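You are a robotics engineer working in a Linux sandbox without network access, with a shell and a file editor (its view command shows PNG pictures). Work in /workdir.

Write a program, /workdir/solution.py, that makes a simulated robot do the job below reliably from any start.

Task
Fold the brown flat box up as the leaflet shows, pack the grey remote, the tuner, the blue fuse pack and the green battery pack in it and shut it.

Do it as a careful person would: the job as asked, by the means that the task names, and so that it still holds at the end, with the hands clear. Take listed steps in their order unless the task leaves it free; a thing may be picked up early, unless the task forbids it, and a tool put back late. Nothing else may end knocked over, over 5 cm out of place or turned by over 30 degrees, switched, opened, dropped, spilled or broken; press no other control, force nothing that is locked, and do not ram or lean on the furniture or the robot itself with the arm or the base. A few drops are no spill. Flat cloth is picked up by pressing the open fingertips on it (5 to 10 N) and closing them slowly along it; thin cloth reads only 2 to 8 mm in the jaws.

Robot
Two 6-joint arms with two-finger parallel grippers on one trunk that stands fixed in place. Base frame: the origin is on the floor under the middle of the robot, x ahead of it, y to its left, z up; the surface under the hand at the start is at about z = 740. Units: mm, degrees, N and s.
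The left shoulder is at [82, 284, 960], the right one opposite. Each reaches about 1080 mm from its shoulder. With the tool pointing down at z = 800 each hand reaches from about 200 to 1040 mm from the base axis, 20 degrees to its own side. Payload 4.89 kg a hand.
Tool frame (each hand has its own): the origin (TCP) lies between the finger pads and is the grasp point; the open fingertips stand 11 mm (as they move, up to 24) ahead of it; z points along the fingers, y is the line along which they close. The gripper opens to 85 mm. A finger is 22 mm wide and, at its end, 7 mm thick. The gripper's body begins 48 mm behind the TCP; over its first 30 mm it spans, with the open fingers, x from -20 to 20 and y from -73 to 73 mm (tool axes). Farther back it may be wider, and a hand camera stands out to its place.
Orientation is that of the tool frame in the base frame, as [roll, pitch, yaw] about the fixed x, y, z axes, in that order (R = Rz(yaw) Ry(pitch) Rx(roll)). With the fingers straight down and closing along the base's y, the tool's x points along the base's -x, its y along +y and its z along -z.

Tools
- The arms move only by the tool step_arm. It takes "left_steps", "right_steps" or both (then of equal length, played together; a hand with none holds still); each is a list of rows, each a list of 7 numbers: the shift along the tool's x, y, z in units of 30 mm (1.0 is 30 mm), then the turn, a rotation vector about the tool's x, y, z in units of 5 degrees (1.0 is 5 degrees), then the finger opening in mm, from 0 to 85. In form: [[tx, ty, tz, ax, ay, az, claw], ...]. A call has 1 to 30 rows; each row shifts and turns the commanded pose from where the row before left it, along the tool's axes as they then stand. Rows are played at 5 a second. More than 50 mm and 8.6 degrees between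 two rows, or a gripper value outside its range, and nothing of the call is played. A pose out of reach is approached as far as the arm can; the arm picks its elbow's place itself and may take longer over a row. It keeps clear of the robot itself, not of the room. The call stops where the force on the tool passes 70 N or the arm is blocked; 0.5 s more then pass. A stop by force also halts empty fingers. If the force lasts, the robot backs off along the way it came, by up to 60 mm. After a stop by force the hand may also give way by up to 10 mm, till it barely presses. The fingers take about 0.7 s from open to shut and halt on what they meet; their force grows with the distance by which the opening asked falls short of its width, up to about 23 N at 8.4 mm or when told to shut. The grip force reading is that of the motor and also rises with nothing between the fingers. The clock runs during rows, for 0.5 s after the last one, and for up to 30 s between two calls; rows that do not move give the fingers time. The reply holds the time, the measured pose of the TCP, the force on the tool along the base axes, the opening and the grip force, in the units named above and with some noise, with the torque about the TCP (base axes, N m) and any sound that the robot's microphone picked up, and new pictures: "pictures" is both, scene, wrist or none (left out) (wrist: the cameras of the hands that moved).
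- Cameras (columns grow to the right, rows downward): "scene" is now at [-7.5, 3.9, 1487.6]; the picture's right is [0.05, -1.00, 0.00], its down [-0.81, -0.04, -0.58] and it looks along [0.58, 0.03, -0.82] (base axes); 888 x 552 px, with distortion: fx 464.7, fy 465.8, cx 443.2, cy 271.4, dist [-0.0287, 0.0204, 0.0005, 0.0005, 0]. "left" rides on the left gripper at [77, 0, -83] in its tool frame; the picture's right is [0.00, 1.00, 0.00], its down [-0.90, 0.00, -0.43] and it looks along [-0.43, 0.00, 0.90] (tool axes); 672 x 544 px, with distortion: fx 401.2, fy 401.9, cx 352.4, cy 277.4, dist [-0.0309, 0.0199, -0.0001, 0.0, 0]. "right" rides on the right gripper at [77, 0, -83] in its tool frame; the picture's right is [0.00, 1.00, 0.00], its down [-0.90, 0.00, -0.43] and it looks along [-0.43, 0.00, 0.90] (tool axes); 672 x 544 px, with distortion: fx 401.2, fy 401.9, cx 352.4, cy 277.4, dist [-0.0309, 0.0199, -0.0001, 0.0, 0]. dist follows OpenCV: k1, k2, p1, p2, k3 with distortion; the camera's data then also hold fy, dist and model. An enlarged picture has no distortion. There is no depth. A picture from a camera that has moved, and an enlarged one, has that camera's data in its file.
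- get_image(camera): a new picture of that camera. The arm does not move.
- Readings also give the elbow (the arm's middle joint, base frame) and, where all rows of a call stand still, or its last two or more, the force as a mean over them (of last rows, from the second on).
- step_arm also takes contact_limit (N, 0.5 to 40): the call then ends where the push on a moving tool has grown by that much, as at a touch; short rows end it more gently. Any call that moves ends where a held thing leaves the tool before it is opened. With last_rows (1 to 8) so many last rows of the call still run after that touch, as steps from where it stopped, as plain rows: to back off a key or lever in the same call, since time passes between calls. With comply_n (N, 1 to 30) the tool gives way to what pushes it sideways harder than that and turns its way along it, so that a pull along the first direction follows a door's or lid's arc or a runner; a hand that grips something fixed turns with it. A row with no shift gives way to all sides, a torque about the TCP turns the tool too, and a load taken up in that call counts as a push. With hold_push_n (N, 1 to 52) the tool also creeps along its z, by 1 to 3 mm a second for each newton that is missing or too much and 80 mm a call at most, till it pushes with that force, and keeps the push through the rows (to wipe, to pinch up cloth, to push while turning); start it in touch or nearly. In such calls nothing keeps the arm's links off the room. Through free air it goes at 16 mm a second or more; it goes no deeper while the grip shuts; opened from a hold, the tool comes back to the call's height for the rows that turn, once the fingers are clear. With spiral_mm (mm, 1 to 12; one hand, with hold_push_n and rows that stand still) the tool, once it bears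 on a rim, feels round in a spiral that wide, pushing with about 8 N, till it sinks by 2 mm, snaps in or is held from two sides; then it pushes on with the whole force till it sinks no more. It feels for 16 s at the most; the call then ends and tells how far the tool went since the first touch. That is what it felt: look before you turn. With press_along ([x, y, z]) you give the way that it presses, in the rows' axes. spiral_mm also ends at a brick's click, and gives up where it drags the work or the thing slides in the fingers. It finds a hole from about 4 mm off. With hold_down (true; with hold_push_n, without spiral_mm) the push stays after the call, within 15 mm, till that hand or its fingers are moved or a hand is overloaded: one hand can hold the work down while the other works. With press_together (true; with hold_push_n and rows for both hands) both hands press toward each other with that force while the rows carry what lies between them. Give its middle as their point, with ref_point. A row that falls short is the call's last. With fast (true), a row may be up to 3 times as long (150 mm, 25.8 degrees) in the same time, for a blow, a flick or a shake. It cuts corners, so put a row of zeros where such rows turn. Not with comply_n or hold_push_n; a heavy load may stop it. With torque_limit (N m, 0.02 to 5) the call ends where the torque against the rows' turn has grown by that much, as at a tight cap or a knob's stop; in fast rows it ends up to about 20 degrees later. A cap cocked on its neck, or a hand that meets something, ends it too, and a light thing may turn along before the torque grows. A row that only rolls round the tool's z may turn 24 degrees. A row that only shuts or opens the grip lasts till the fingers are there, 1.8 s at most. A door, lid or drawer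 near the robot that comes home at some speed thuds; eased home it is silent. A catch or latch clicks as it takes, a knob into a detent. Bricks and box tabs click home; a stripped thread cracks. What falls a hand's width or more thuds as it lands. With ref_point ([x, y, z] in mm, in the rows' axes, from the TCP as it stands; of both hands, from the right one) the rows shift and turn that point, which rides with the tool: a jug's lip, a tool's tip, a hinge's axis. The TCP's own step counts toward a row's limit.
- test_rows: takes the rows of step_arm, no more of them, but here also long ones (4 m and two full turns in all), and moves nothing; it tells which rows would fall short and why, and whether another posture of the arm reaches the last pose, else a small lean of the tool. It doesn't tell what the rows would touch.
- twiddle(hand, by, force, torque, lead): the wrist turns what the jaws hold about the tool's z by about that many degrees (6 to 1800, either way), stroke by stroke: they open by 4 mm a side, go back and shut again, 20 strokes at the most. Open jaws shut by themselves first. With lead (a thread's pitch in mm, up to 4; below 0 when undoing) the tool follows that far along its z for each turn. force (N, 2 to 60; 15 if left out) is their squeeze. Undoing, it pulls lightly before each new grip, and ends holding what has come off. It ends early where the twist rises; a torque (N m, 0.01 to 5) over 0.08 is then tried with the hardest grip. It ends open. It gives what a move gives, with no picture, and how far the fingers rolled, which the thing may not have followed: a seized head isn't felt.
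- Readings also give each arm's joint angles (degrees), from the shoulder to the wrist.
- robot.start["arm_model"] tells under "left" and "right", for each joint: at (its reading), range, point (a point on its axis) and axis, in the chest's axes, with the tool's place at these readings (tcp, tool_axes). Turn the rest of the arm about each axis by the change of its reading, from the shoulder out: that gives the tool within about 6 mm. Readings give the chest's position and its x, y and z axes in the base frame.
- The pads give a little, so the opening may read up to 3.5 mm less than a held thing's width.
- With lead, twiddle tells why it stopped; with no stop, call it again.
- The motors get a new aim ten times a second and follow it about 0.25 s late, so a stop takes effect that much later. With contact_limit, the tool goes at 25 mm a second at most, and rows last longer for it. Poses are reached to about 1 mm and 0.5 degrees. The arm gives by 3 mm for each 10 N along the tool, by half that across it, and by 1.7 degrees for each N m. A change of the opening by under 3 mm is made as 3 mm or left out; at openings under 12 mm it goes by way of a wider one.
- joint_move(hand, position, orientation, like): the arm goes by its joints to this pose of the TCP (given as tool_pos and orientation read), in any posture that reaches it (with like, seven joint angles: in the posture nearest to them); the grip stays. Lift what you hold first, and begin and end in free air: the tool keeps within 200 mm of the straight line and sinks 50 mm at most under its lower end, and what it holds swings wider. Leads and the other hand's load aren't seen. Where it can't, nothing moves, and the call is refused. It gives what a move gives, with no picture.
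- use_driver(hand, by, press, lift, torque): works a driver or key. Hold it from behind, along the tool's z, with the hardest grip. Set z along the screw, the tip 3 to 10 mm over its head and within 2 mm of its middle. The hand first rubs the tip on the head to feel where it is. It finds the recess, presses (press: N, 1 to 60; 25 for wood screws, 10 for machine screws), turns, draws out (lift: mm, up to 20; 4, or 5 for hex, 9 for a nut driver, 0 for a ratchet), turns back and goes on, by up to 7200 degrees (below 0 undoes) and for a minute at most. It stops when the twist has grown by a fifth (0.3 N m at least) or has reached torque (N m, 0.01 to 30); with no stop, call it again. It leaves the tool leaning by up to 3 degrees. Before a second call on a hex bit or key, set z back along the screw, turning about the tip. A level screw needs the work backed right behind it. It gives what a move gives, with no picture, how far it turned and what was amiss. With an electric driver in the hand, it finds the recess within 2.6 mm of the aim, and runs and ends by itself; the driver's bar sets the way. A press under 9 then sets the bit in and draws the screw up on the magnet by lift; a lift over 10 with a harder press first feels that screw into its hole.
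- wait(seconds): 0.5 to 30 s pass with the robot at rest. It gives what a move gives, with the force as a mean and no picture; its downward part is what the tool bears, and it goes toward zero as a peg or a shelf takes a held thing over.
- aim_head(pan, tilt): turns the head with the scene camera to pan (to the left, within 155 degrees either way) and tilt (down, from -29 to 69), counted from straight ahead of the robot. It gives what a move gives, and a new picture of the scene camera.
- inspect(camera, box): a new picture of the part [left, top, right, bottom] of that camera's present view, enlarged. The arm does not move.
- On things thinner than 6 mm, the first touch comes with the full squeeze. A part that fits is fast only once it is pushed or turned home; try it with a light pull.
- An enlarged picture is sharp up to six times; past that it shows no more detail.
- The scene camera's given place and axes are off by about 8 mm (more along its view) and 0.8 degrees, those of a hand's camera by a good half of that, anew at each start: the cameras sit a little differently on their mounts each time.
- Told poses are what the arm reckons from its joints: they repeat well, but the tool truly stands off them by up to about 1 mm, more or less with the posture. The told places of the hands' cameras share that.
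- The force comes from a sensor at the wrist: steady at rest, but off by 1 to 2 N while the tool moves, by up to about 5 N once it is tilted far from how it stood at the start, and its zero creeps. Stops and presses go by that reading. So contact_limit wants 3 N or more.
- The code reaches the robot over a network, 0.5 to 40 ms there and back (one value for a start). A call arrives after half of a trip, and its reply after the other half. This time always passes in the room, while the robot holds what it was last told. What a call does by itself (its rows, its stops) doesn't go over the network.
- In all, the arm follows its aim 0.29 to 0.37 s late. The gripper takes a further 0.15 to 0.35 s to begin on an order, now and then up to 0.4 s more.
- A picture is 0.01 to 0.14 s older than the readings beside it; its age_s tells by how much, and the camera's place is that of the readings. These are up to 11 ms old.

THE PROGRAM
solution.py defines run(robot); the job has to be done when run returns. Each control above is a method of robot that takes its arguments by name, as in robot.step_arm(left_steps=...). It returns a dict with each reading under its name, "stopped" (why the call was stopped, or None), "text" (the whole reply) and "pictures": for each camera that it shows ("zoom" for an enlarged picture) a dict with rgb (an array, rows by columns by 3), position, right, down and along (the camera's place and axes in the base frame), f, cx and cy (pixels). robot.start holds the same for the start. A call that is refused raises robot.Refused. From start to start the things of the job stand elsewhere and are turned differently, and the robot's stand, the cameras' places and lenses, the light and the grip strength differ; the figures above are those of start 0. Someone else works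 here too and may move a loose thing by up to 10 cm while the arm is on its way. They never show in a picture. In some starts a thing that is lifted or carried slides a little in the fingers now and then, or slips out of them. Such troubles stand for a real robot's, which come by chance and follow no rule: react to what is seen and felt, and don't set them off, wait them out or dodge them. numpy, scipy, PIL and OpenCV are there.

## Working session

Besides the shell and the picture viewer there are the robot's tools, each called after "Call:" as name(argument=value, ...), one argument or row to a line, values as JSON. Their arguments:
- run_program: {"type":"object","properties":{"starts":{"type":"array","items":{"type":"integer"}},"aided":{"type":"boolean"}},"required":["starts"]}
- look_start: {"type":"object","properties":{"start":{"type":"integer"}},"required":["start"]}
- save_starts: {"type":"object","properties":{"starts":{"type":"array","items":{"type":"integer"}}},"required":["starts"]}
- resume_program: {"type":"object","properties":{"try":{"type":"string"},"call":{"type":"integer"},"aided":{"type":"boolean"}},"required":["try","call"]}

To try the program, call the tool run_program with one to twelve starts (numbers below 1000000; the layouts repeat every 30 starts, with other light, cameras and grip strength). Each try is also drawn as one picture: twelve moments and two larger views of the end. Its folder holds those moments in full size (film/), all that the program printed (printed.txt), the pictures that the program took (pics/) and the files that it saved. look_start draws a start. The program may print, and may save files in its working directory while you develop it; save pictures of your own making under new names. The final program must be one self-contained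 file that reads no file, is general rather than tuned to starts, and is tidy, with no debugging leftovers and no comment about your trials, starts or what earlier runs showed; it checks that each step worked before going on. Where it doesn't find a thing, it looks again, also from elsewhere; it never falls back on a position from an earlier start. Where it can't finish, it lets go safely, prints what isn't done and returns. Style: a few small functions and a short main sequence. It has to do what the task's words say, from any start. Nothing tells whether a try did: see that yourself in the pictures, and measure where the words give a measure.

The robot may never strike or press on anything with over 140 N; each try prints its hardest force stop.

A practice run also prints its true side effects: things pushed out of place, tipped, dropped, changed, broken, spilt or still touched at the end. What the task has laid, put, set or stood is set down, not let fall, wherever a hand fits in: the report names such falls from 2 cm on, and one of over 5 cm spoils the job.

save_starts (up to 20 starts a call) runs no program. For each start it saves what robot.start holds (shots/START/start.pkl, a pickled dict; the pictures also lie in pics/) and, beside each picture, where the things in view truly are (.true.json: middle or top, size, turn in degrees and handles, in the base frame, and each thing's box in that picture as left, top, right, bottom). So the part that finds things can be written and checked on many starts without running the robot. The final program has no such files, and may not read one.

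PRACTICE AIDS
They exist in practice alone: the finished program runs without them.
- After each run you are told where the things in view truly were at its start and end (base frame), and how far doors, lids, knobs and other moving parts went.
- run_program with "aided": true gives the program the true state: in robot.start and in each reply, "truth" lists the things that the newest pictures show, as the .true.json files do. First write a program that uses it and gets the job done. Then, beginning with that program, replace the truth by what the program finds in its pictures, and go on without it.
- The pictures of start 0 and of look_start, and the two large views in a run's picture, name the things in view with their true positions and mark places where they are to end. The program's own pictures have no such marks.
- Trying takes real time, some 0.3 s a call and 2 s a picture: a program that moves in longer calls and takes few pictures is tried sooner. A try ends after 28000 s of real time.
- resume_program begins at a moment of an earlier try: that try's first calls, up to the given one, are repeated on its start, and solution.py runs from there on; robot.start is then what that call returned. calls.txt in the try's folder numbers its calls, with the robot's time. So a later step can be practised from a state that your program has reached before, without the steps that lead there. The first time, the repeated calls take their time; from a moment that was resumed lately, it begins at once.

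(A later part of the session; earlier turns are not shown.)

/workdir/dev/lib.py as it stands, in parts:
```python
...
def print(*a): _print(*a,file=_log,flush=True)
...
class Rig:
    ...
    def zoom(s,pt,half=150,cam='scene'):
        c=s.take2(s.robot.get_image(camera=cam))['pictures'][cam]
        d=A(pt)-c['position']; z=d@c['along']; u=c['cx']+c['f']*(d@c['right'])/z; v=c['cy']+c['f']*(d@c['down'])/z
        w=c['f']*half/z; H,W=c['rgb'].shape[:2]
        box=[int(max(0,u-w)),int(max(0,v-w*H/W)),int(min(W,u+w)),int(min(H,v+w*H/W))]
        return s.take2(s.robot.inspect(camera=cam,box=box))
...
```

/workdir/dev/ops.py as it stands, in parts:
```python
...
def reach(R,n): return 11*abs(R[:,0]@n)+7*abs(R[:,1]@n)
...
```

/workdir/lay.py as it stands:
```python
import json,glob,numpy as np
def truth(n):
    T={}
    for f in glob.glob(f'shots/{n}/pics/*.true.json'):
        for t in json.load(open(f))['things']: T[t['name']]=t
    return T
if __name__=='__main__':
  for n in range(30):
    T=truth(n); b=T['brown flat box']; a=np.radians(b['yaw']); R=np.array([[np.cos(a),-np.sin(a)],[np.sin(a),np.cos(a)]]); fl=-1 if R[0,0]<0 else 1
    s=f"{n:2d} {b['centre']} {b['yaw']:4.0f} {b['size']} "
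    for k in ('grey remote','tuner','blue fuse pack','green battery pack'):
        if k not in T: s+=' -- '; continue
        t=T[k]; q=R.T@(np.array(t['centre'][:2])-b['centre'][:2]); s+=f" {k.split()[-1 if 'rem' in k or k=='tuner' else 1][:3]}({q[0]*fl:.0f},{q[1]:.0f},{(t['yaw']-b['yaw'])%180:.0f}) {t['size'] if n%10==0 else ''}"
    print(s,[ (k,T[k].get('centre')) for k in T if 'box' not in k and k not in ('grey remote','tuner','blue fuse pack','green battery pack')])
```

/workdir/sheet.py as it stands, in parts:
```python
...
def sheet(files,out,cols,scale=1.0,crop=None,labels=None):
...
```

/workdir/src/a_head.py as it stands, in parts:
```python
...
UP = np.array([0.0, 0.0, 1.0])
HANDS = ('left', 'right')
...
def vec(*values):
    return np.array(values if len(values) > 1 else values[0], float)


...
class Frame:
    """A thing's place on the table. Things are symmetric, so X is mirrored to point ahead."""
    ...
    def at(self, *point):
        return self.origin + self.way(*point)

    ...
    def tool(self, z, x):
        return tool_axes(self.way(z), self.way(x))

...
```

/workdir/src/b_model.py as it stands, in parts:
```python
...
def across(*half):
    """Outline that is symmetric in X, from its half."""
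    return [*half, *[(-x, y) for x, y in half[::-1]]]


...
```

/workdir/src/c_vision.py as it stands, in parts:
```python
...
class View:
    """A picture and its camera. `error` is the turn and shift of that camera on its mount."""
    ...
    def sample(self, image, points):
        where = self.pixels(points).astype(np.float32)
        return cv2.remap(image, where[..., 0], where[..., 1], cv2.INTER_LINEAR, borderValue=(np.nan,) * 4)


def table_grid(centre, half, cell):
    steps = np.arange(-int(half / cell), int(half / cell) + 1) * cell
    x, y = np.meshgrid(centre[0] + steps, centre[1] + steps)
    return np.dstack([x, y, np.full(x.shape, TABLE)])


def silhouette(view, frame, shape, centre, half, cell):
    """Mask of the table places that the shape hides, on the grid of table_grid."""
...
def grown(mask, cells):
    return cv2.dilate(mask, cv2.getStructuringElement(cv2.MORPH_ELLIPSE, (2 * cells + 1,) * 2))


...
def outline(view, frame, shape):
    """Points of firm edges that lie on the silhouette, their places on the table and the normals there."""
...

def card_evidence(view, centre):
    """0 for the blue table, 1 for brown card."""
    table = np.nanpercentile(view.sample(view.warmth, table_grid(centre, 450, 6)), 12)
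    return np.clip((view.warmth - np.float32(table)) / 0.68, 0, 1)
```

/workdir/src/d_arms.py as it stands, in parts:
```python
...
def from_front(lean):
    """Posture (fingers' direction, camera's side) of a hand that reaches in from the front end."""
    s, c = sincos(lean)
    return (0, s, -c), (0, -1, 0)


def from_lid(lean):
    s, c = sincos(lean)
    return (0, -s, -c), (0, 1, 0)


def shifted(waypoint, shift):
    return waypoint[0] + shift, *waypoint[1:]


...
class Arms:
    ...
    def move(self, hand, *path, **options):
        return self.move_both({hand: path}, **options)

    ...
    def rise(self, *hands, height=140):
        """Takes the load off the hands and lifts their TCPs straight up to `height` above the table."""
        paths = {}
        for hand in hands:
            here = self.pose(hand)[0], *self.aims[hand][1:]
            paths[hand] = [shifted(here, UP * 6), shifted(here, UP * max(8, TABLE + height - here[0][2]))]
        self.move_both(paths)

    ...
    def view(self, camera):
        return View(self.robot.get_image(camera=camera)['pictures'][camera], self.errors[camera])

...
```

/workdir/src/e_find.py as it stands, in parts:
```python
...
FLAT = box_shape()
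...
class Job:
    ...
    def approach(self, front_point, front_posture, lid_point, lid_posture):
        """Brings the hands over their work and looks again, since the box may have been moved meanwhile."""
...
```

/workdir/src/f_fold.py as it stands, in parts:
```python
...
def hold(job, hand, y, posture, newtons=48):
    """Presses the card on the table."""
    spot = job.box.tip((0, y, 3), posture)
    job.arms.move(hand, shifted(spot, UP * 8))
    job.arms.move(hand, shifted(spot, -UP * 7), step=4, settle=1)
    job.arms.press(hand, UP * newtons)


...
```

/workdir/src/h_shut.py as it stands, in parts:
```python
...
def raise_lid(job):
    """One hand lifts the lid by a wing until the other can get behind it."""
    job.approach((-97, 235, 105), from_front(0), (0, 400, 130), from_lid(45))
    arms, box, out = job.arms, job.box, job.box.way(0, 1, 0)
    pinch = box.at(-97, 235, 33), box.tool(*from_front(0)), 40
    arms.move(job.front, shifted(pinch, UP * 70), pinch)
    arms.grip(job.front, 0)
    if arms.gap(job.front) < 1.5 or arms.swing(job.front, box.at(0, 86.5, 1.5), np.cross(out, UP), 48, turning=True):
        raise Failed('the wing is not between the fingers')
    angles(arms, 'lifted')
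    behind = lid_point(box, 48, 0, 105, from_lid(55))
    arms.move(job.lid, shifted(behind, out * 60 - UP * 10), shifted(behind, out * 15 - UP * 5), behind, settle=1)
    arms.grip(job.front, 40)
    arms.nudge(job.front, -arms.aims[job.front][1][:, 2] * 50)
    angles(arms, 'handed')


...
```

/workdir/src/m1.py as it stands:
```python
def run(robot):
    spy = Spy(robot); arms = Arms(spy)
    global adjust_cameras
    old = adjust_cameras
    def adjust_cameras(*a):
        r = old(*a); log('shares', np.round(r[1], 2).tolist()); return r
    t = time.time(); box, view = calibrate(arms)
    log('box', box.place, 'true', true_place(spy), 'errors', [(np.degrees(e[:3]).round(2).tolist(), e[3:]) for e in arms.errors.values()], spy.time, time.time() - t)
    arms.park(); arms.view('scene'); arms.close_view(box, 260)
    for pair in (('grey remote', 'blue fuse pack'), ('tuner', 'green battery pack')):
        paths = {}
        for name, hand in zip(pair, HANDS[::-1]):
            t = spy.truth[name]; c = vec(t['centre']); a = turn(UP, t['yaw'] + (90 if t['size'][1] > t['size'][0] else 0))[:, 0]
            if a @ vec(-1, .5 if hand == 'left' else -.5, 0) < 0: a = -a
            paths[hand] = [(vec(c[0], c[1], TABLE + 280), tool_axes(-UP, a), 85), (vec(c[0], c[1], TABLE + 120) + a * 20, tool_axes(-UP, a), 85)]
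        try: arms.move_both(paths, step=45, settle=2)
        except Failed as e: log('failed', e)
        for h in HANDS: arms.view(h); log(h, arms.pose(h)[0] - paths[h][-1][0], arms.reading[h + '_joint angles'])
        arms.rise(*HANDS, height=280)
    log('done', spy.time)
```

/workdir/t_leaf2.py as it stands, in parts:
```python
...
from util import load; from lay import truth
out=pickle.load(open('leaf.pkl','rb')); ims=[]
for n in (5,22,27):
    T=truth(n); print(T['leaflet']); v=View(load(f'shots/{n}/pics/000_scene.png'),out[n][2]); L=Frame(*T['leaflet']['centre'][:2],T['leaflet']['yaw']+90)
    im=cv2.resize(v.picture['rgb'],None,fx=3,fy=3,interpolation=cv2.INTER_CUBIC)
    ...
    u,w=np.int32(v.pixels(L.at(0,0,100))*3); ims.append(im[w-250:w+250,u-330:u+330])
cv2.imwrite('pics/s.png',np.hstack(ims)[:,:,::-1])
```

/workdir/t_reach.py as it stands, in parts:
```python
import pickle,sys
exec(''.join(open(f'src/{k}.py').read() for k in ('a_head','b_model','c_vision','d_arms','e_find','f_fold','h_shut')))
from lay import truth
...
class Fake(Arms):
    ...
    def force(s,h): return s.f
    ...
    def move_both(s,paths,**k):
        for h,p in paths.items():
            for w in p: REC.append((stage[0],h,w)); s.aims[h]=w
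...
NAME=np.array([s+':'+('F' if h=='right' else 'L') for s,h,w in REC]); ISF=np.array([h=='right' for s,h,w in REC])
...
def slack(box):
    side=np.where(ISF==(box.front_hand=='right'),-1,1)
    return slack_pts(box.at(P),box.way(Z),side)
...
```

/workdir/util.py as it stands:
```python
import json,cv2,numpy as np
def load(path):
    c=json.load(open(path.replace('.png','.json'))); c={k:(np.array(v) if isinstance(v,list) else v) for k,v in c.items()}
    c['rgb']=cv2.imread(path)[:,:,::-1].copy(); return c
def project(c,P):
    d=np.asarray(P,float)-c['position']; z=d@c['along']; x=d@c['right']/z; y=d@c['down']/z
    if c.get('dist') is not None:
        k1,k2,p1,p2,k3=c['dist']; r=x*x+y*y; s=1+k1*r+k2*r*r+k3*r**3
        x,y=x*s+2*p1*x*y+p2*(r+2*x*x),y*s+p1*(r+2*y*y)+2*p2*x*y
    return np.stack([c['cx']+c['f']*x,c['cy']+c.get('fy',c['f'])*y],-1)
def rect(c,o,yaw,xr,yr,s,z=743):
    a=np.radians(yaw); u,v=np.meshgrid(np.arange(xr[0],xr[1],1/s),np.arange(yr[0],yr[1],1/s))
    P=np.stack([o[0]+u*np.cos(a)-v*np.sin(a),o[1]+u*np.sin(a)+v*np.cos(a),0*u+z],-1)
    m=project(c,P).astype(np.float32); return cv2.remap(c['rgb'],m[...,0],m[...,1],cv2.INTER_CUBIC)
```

```bash
cd /workdir && cat > t_col.py <<'E'
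import pickle,sys,glob
exec(''.join(open(f'src/{k}.py').read() for k in ('a_head','b_model','c_vision')))
from util import load; from lay import truth
np.set_printoptions(precision=2,suppress=True,linewidth=200)
out=pickle.load(open('leaf.pkl','rb'))
import matplotlib; matplotlib.use('Agg'); import matplotlib.pyplot as plt
fig,ax=plt.subplots(3,4,figsize=(16,10))
for a,n in zip(ax.ravel(),range(0,30,2)):
    v=View(load(f'shots/{n}/pics/000_scene.png'),out[n][2]); T=truth(n); B=Frame(*out[n][0])
    c=v.sample(v.colour,table_grid(B.origin,450,6)).reshape(-1,3); c=c[~np.isnan(c[:,0])]
    a.plot(c[::3,0],c[::3,1],'.',ms=1,color='k')
    for k,col in (('grey remote','m'),('tuner','r'),('blue fuse pack','b'),('green battery pack','g')):
        t=T[k]; F=Frame(*t['centre'][:2],t['yaw']); x,y=np.meshgrid(np.linspace(-.4,.4,9)*t['size'][0],np.linspace(-.4,.4,9)*t['size'][1])
        q=v.sample(v.colour,F.at(np.dstack([x,y,x*0+t['size'][2]]))).reshape(-1,3); a.plot(q[:,0],q[:,1],'.',ms=3,color=col)
    a.set_xlim(-1.6,.9); a.set_ylim(-.2,.7); a.set_title(n)
plt.tight_layout(); plt.savefig('pics/s.png',dpi=80)
E
python3 t_col.py
```

```text
Traceback (most recent call last):
  File "/workdir/t_col.py", line 6, in <module>
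    import matplotlib; matplotlib.use('Agg'); import matplotlib.pyplot as plt
    ^^^^^^^^^^^^^^^^^
ModuleNotFoundError: No module named 'matplotlib'
```

```bash
cd /workdir && cat > t_col.py <<'E'
import pickle,sys,glob
exec(''.join(open(f'src/{k}.py').read() for k in ('a_head','b_model','c_vision')))
from util import load; from lay import truth; from sheet import sheet
out=pickle.load(open('leaf.pkl','rb')); ims=[]
def dots(im,q,col,r):
    for w,t,_ in q:
        if w==w: cv2.circle(im,(int((w+1.6)*150),int((.7-t)*250)),r,col,-1)
for n in range(0,30,2):
    im=np.full((230,390,3),255,np.uint8)
    for w in np.arange(-1.5,1,.5): cv2.line(im,(int((w+1.6)*150),0),(int((w+1.6)*150),230),(200,200,200) if w else (120,120,120))
    for t in (0,.25,.5): cv2.line(im,(0,int((.7-t)*250)),(390,int((.7-t)*250)),(200,200,200))
    v=View(load(f'shots/{n}/pics/000_scene.png'),out[n][2]); T=truth(n); B=Frame(*out[n][0])
    dots(im,v.sample(v.colour,table_grid(B.origin,450,8)).reshape(-1,3),(90,90,90),0)
    for k,col in (('grey remote',(255,0,255)),('tuner',(0,0,255)),('blue fuse pack',(255,0,0)),('green battery pack',(0,170,0))):
        t=T[k]; F=Frame(*t['centre'][:2],t['yaw']); x,y=np.meshgrid(np.linspace(-.4,.4,8)*t['size'][0],np.linspace(-.4,.4,8)*t['size'][1])
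        dots(im,v.sample(v.colour,F.at(np.dstack([x,y,x*0+t['size'][2]]))).reshape(-1,3),col,1)
    ims.append(im)
sheet(ims,'pics/s.png',3,1.0)
E
python3 t_col.py
```

```text
(no output)
```

View /workdir/pics/s.png

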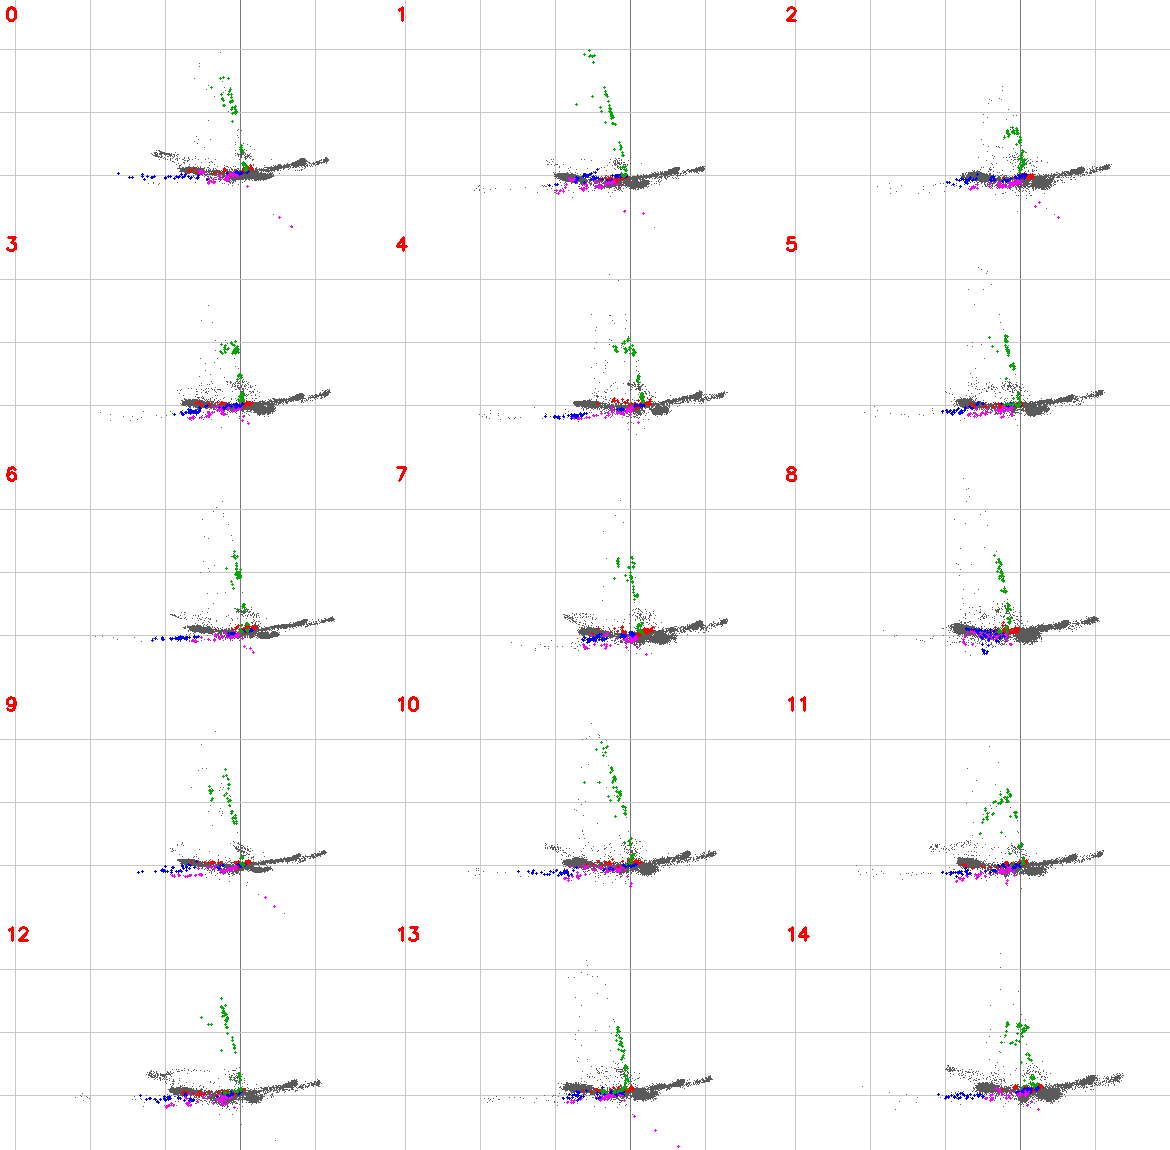

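```bash
cd /workdir && python3 - <<'E'
p='src/c_vision.py'; s=open(p).read()
a=s.index("def card_evidence")
s=s[:a]+'''def table_warmth(view, centre):
    return np.float32(np.nanpercentile(view.sample(view.warmth, table_grid(centre, 450, 6)), 12))


def card_evidence(view, centre):
    """0 for the blue table, 1 for brown card."""
    return np.clip((view.warmth - table_warmth(view, centre)) / 0.68, 0, 1)


def against_table(view, centre):
    """Each pixel's colour less that of the bare table near it, and from 0 to 1 how unlike the table it is."""
    bare = np.abs(view.warmth - table_warmth(view, centre) - 0.03) < 0.12
    for _ in range(2):
        weight = np.float32(bare)[..., None]
        table = ((cv2.blur(view.colour * weight, (121, 121)) + 0.02 * np.median(view.colour[bare], 0))
                 / (cv2.blur(weight, (121, 121))[..., None] + 0.02))
        contrast = view.colour - table
        unlike = np.clip(np.linalg.norm(contrast / np.float32((0.13, 0.09, 0.6)), axis=2) - 0.5, 0, 1)
        bare = unlike < 0.3
    return contrast, unlike


'''
open(p,'w').write(s)
E
cat > t_obj.py <<'E'
import pickle,sys,glob
exec(''.join(open(f'src/{k}.py').read() for k in ('a_head','b_model','c_vision')))
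from util import load; from lay import truth; from sheet import sheet
ims=[]
for s in (1,11,16,26):
    b=truth(s)['brown flat box']['centre']
    z=sorted(glob.glob(f'runs/039_start{s}/pics/*zoom.png'))[-1:]+sorted(glob.glob(f'runs/039_start{s}/pics/*left.png')+glob.glob(f'runs/039_start{s}/pics/*right.png'))[-4:]
    for f in z[:3]+z[4:]:
        v=View(load(f),np.zeros(6)); c,u=against_table(v,vec(b))
        im=np.dstack([u,u*np.clip((.68-c[...,0])/.15,0,1),np.clip((-c[...,0]-.15)/.2,0,1)+np.clip((c[...,1]-.1)/.15,0,1)])
        ims.append(cv2.resize(np.uint8(np.clip(im,0,1)*255),(400,300),interpolation=cv2.INTER_AREA))
sheet(ims,'pics/s.png',4,1.0)
E
python3 t_obj.py
```

```text
(no output)
```

View /workdir/pics/s.png

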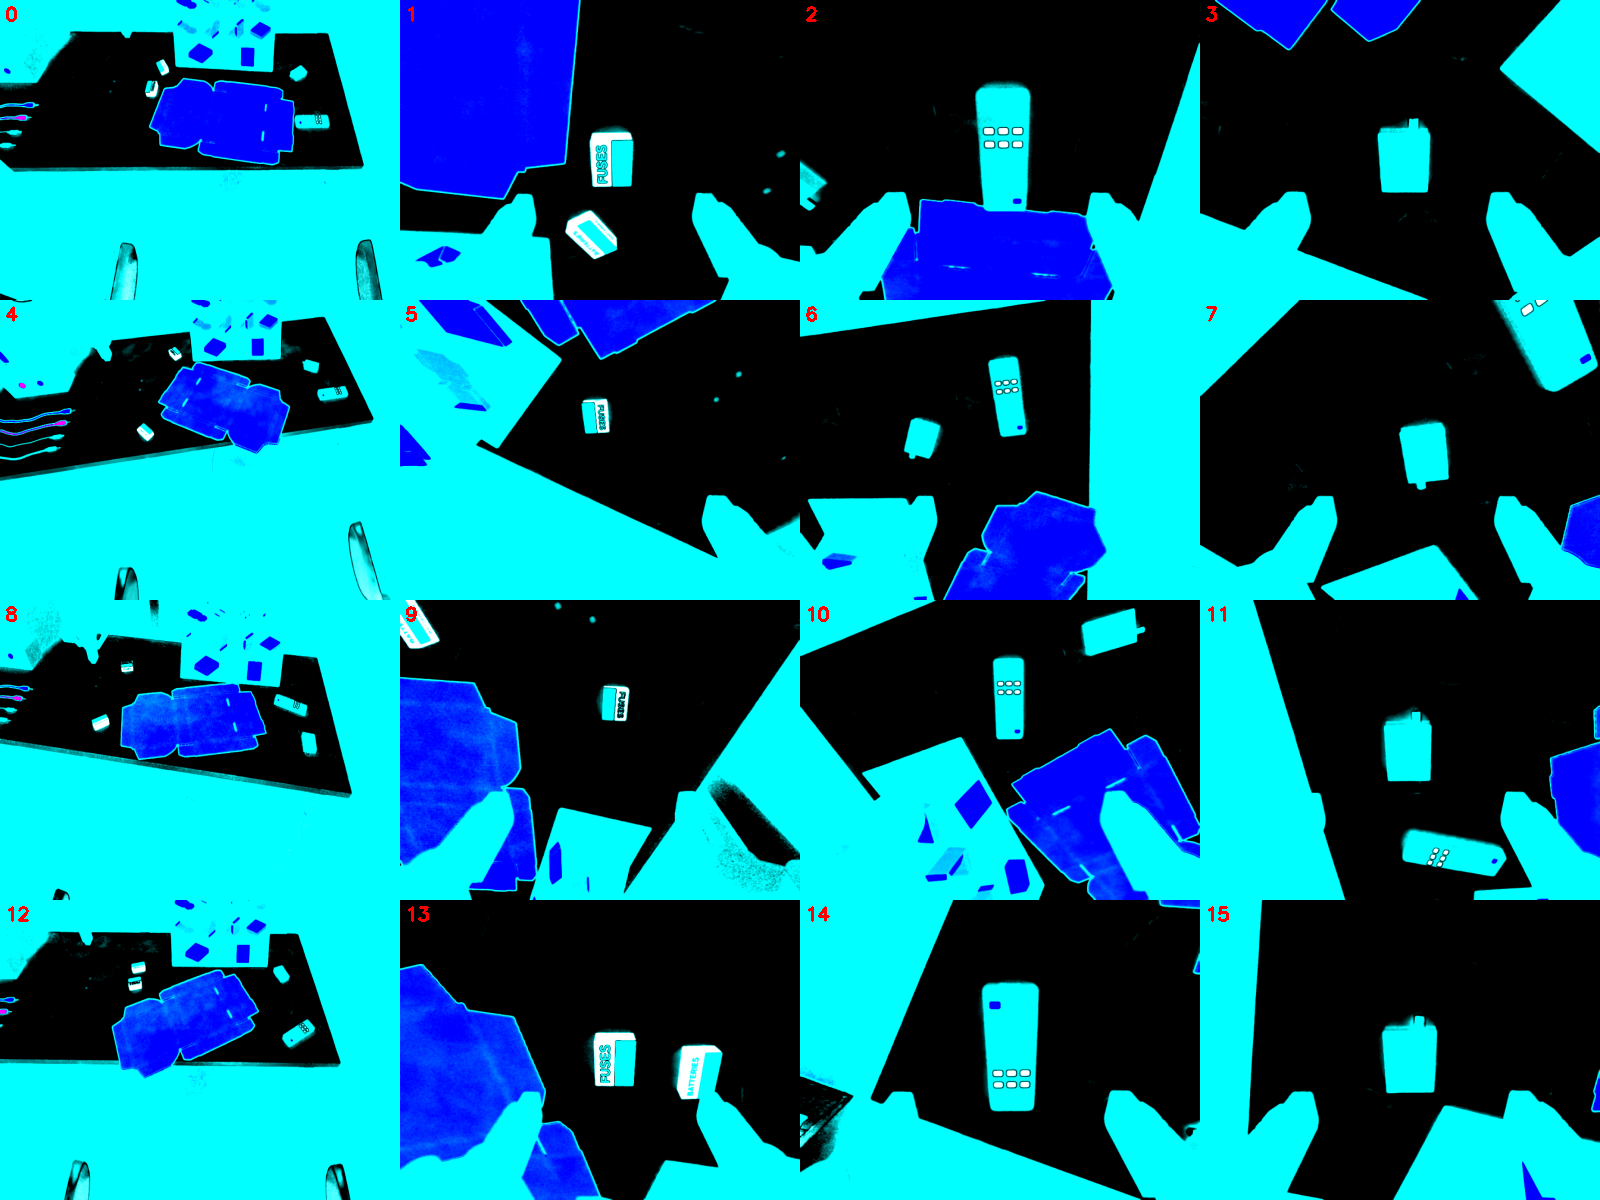

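```bash
cd /workdir && cat > src/e_room.py <<'E'
# ---------------------------------------------------------------- making room

FINGER_SPOTS = [*across((167, 20), (155, 250), (144, 97), (144, -97), (114, 126), (114, -126)), (0, -204), (0, 354)]
PRESSED_SPOTS = across((45, -50), (35, 190))
FAR_SPOTS = {'lid': [(165, 20), (140, -40)], 'front': [(145, -97), (-97, 200)]}
SHOULDERS = {'left': (60, 420), 'right': (60, -420)}
REACH = 895   # of a wrist from its shoulder's axis


def table_maps(view, box, half, cell):
    """For each place of the table grid: how far the nearest thing is, and how far the table's edge."""
    bare = np.uint8(view.sample(against_table(view, box.origin)[1], table_grid(box.origin, half, cell)) < 0.5)
    _, labels, stats, _ = cv2.connectedComponentsWithStats(cv2.erode(bare, np.ones((7, 7))))
    wide = (stats[labels, cv2.CC_STAT_AREA] * cell ** 2 > 8000) & (labels > 0)
    top = cv2.fillConvexPoly(np.zeros_like(bare), cv2.convexHull(cv2.findNonZero(np.uint8(wide))), 1)
    things = top & (1 - bare) & (1 - grown(silhouette(view, box, FLAT, box.origin, half, cell), 1))
    things = cv2.morphologyEx(things, cv2.MORPH_OPEN, np.ones((5, 5)))
    return [cv2.distanceTransform(mask, cv2.DIST_L2, 5) * cell for mask in (1 - things, top)]


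def better_place(view, box):
    """The nearest place for the blank with room for the fingers, table under it and all of it in reach."""
    half, cell = 600, 2
    room, support = table_maps(view, box, half, cell)
    shifts = table_grid((0, 0), 120, 4).reshape(-1, 1, 3)[..., :2]

    def moved(spots, part=1.0):
        return box.at(np.pad(spots, ((0, 0), (0, 1))))[:, :2] + shifts * part

    def lack(field, need, places):
        x, y = np.int32((places - box.origin[:2] + half) / cell + 0.5).transpose(2, 0, 1)
        return np.maximum(need - field[y, x], 0)
    rim = outline(view, box, FLAT)[0][::3, :2]
    cost = 0.1 * np.linalg.norm(shifts[:, 0], axis=1) + 2 * np.any(shifts[:, 0], axis=1)
    cost += 2 * lack(room, 19, moved(FINGER_SPOTS)).max(1) + lack(support, 15, moved(PRESSED_SPOTS)).max(1)
    cost += 0.5 * sum(lack(room, 3, moved(rim, part)).sum(1) for part in (0.5, 1))
    for end, hand in (('lid', box.lid_hand), ('front', box.front_hand)):
        cost += np.maximum(np.linalg.norm(moved(FAR_SPOTS[end]) - SHOULDERS[hand], axis=2).max(1) - REACH, 0)
    note('cost', cost.min(), cost[len(cost) // 2])
    return Frame(*(box.place + np.append(shifts[np.argmin(cost)], 0)))


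def slide(job, goal):
    """Draws the blank over the table under both hands' fingertips."""
    grips = {job.front: (-20, from_front(15)), job.lid: (210, from_lid(15))}
    job.approach((0, -20, 70), from_front(15), (0, 210, 70), from_lid(15))
    for hand, (y, posture) in grips.items():
        hold(job, hand, y, posture, 12)
    carry = {hand: goal.at(0, y, 0) - job.box.at(0, y, 0) for hand, (y, _) in grips.items()}
    job.arms.move_both({hand: [shifted(job.arms.aims[hand], carry[hand])] for hand in HANDS}, step=6, settle=2)
    note('slid', [job.arms.force(h) for h in HANDS])
    job.arms.rise(*HANDS, height=95)
    job.box = goal


E
cat > t_room.py <<'E'
import pickle,sys,glob
import t_reach as TR
exec(''.join(open(f'src/{k}.py').read() for k in ('a_head','b_model','c_vision','d_arms','e_find','e_room')))
from util import load; from lay import truth; from sheet import sheet
np.set_printoptions(precision=0,suppress=True,linewidth=200)
out=pickle.load(open('leaf.pkl','rb')); ims=[]; L=[]
def note(*a): L[:]=[round(float(x),1) for x in a[1:]]
for n in range(30):
    v=View(load(f'shots/{n}/pics/000_scene.png'),out[n][2]); B=Frame(*out[n][0]); G=better_place(v,B); d=G.place-B.place
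    s=TR.slack(G)
    if d.any() or L[0]>1 or s.min()<10: print(n,d[:2],L,int(s.min()),TR.NAME[s.argmin()])
    if L[0]>9:
        room,sup=table_maps(v,B,600,2); im=v.sample(np.float32(v.picture['rgb'][...,::-1]),table_grid(B.origin,600,2)); im=np.uint8(np.nan_to_num(im)).copy()
        im[room==0,2]=255; im[(sup>0)&(sup<4)]=(0,255,0)
        px=lambda p:np.int32((p[...,:2]-B.origin[:2]+600)/2)
        for solid,_ in FLAT: cv2.polylines(im,[px(G.at(solid[0]))],True,(0,255,255))
        for q in FINGER_SPOTS: cv2.circle(im,tuple(map(int,px(G.at(*q,0)))),7,(255,0,255))
        im=im.transpose(1,0,2)[::-1,::-1][150:430,30:530].copy(); cv2.putText(im,str(n),(40,20),0,.7,(255,255,255),2); ims.append(im)
sheet(ims,'pics/s.png',3,1.0)
E
python3 t_room.py
```

```text
1 [-20.  20.] [4.8, 38.0] 89 raise_lid:F
6 [-68.  80.] [20.6, 98.6] 34 lock_front:L
7 [-12.  -8.] [3.4, 28.4] 25 fold_side1:L
8 [-4.  4.] [2.6, 4.5] 28 lock_front:L
9 [-20.   0.] [4.0, 38.0] 85 raise_lid:F
10 [-64. -16.] [8.7, 44.5] 28 lock_front:L
11 [-28. -12.] [5.0, 29.0] 31 lock_front:L
15 [ -8. -60.] [63.7, 91.3] -14 raise_lid:F
16 [-56.  -4.] [7.6, 113.7] 23 fold_front_ears:F
17 [28. 20.] [17.1, 38.2] 24 lock_front:L
18 [-20.  20.] [4.8, 45.3] 29 lock_front:L
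20 [28. 16.] [11.2, 40.8] 47 lock_front:L
23 [-40.  16.] [6.3, 40.0] 27 lock_front:L
24 [ 32. -16.] [5.6, 40.0] 111 lock_front:L
28 [-8. 16.] [3.8, 34.0] 142 raise_lid:F
29 [-16.  -8.] [3.8, 45.1] 31 lock_front:L
```

View /workdir/pics/s.png

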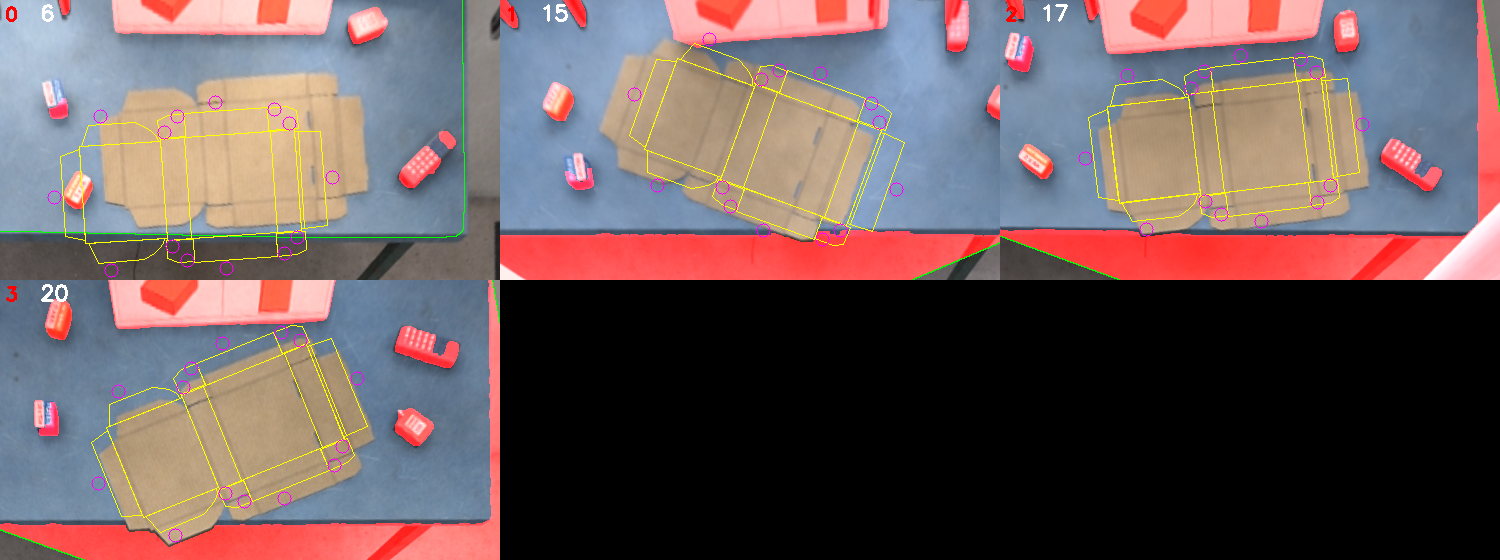

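```bash
cd /workdir && python3 - <<'E'
p='src/e_room.py'; s=open(p).read()
a=s.index("def table_maps"); b=s.index("def slide")
s=s[:a]+'''def table_maps(view, box, half, cell):
    """Masks on the table grid: the blank, the other things and the table top."""
    bare = np.uint8(view.sample(against_table(view, box.origin)[1], table_grid(box.origin, half, cell)) < 0.5)
    blank = silhouette(view, box, FLAT, box.origin, half, cell)
    labels = cv2.connectedComponents(cv2.erode(bare | grown(blank, 3), np.ones((7, 7))))[1]
    top = cv2.findNonZero(cv2.erode(bare, np.ones((7, 7))) * (labels == labels[half // cell, half // cell]))
    top = cv2.fillConvexPoly(np.zeros_like(bare), cv2.convexHull(top), 1)
    return blank, cv2.morphologyEx(top & ~bare & ~grown(blank, 1), cv2.MORPH_OPEN, np.ones((4, 4))), top


def better_place(view, box):
    """The nearest place for the blank with room for the fingers, table under it and all of it in reach."""
    half, cell, most = 600, 2, 60
    blank, things, top = table_maps(view, box, half, cell)
    room, support = (cv2.distanceTransform(mask, cv2.DIST_L2, 5) * cell for mask in (1 - things, top))
    covered = cv2.matchTemplate(things, grown(blank, 1)[most:-most, most:-most], cv2.TM_CCORR)
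    shifts = table_grid((0, 0), most * cell, 4).reshape(-1, 1, 3)[..., :2]

    def moved(spots):
        return box.at(np.pad(spots, ((0, 0), (0, 1))))[:, :2] + shifts

    def read(field, offsets):
        x, y = np.int32(offsets / cell + len(field) / 2).transpose(2, 0, 1)
        return field[y, x]
    cost = 0.1 * np.linalg.norm(shifts[:, 0], axis=1) + 3 * np.any(shifts[:, 0], axis=1)
    cost += 0.3 * read(covered, shifts * vec(0.25, 0.5, 0.75, 1)[:, None]).max(1)
    cost += 2 * np.maximum(19 - read(room, moved(FINGER_SPOTS) - box.origin[:2]).min(1), 0)
    cost += np.maximum(10 - read(support, moved(PRESSED_SPOTS) - box.origin[:2]).min(1), 0) * 3
    for end, hand in (('lid', box.lid_hand), ('front', box.front_hand)):
        cost += np.maximum(np.linalg.norm(moved(FAR_SPOTS[end]) - SHOULDERS[hand], axis=2).max(1) - REACH, 0)
    note('cost', cost.min(), cost[len(cost) // 2])
    return Frame(*(box.place + np.append(shifts[np.argmin(cost)], 0)))


'''+s[b:]
s=s.replace("(-97, 200)","(-97, 185)").replace("REACH = 895","REACH = 902")
open(p,'w').write(s)
p='src/h_shut.py'; s=open(p).read()
s=s.replace("job.approach((-97, 235, 105), from_front(0),","job.approach((-97, 222, 90), from_front(12),").replace("pinch = box.at(-97, 235, 33), box.tool(*from_front(0)), 40\n    arms.move(job.front, shifted(pinch, UP * 70), pinch)","pinch = box.at(-97, 228, 33), box.tool(*from_front(12)), 40\n    arms.move(job.front, shifted(pinch, UP * 60), pinch)")
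open(p,'w').write(s)
p='t_room.py'; s=open(p).read()
s=s.replace("room,sup=table_maps(v,B,600,2);","_,th,sup=table_maps(v,B,600,2);").replace("im[room==0,2]=255; im[(sup>0)&(sup<4)]=(0,255,0)","im[th>0,2]=255; im[sup==0]//=2").replace("if L[0]>9","if L[0]>7")
open(p,'w').write(s)
E
python3 t_room.py
```

```text
0 [0. 0.] [1.8, 1.8] 167 lock_front:L
1 [-20.  20.] [5.8, 41.6] 150 raise_lid:F
2 [4. 4.] [3.6, 6.6] 76 lock_front:L
6 [-116.   12.] [19.5, 121.6] 24 lock_front:L
7 [-12.  -4.] [4.3, 21.2] 27 fold_side1:L
8 [-12.  16.] [5.0, 36.1] 41 lock_front:L
9 [-20.   0.] [5.0, 38.0] 146 raise_lid:F
10 [-52. -12.] [8.3, 33.5] 22 lock_front:L
11 [-16. -16.] [5.3, 22.0] 23 lock_front:L
15 [-40. -12.] [7.2, 69.6] 25 raise_lid:F
16 [-48.  -4.] [7.8, 94.9] 16 fold_front_ears:F
18 [-20.   8.] [5.2, 34.3] 22 lock_front:L
21 [0. 0.] [1.2, 1.2] 63 lock_front:L
23 [-32.  16.] [6.6, 33.0] 21 lock_front:L
28 [-4. 20.] [5.0, 34.0] 187 crease_back:F
29 [-16.   0.] [4.6, 34.9] 25 lock_front:L
```

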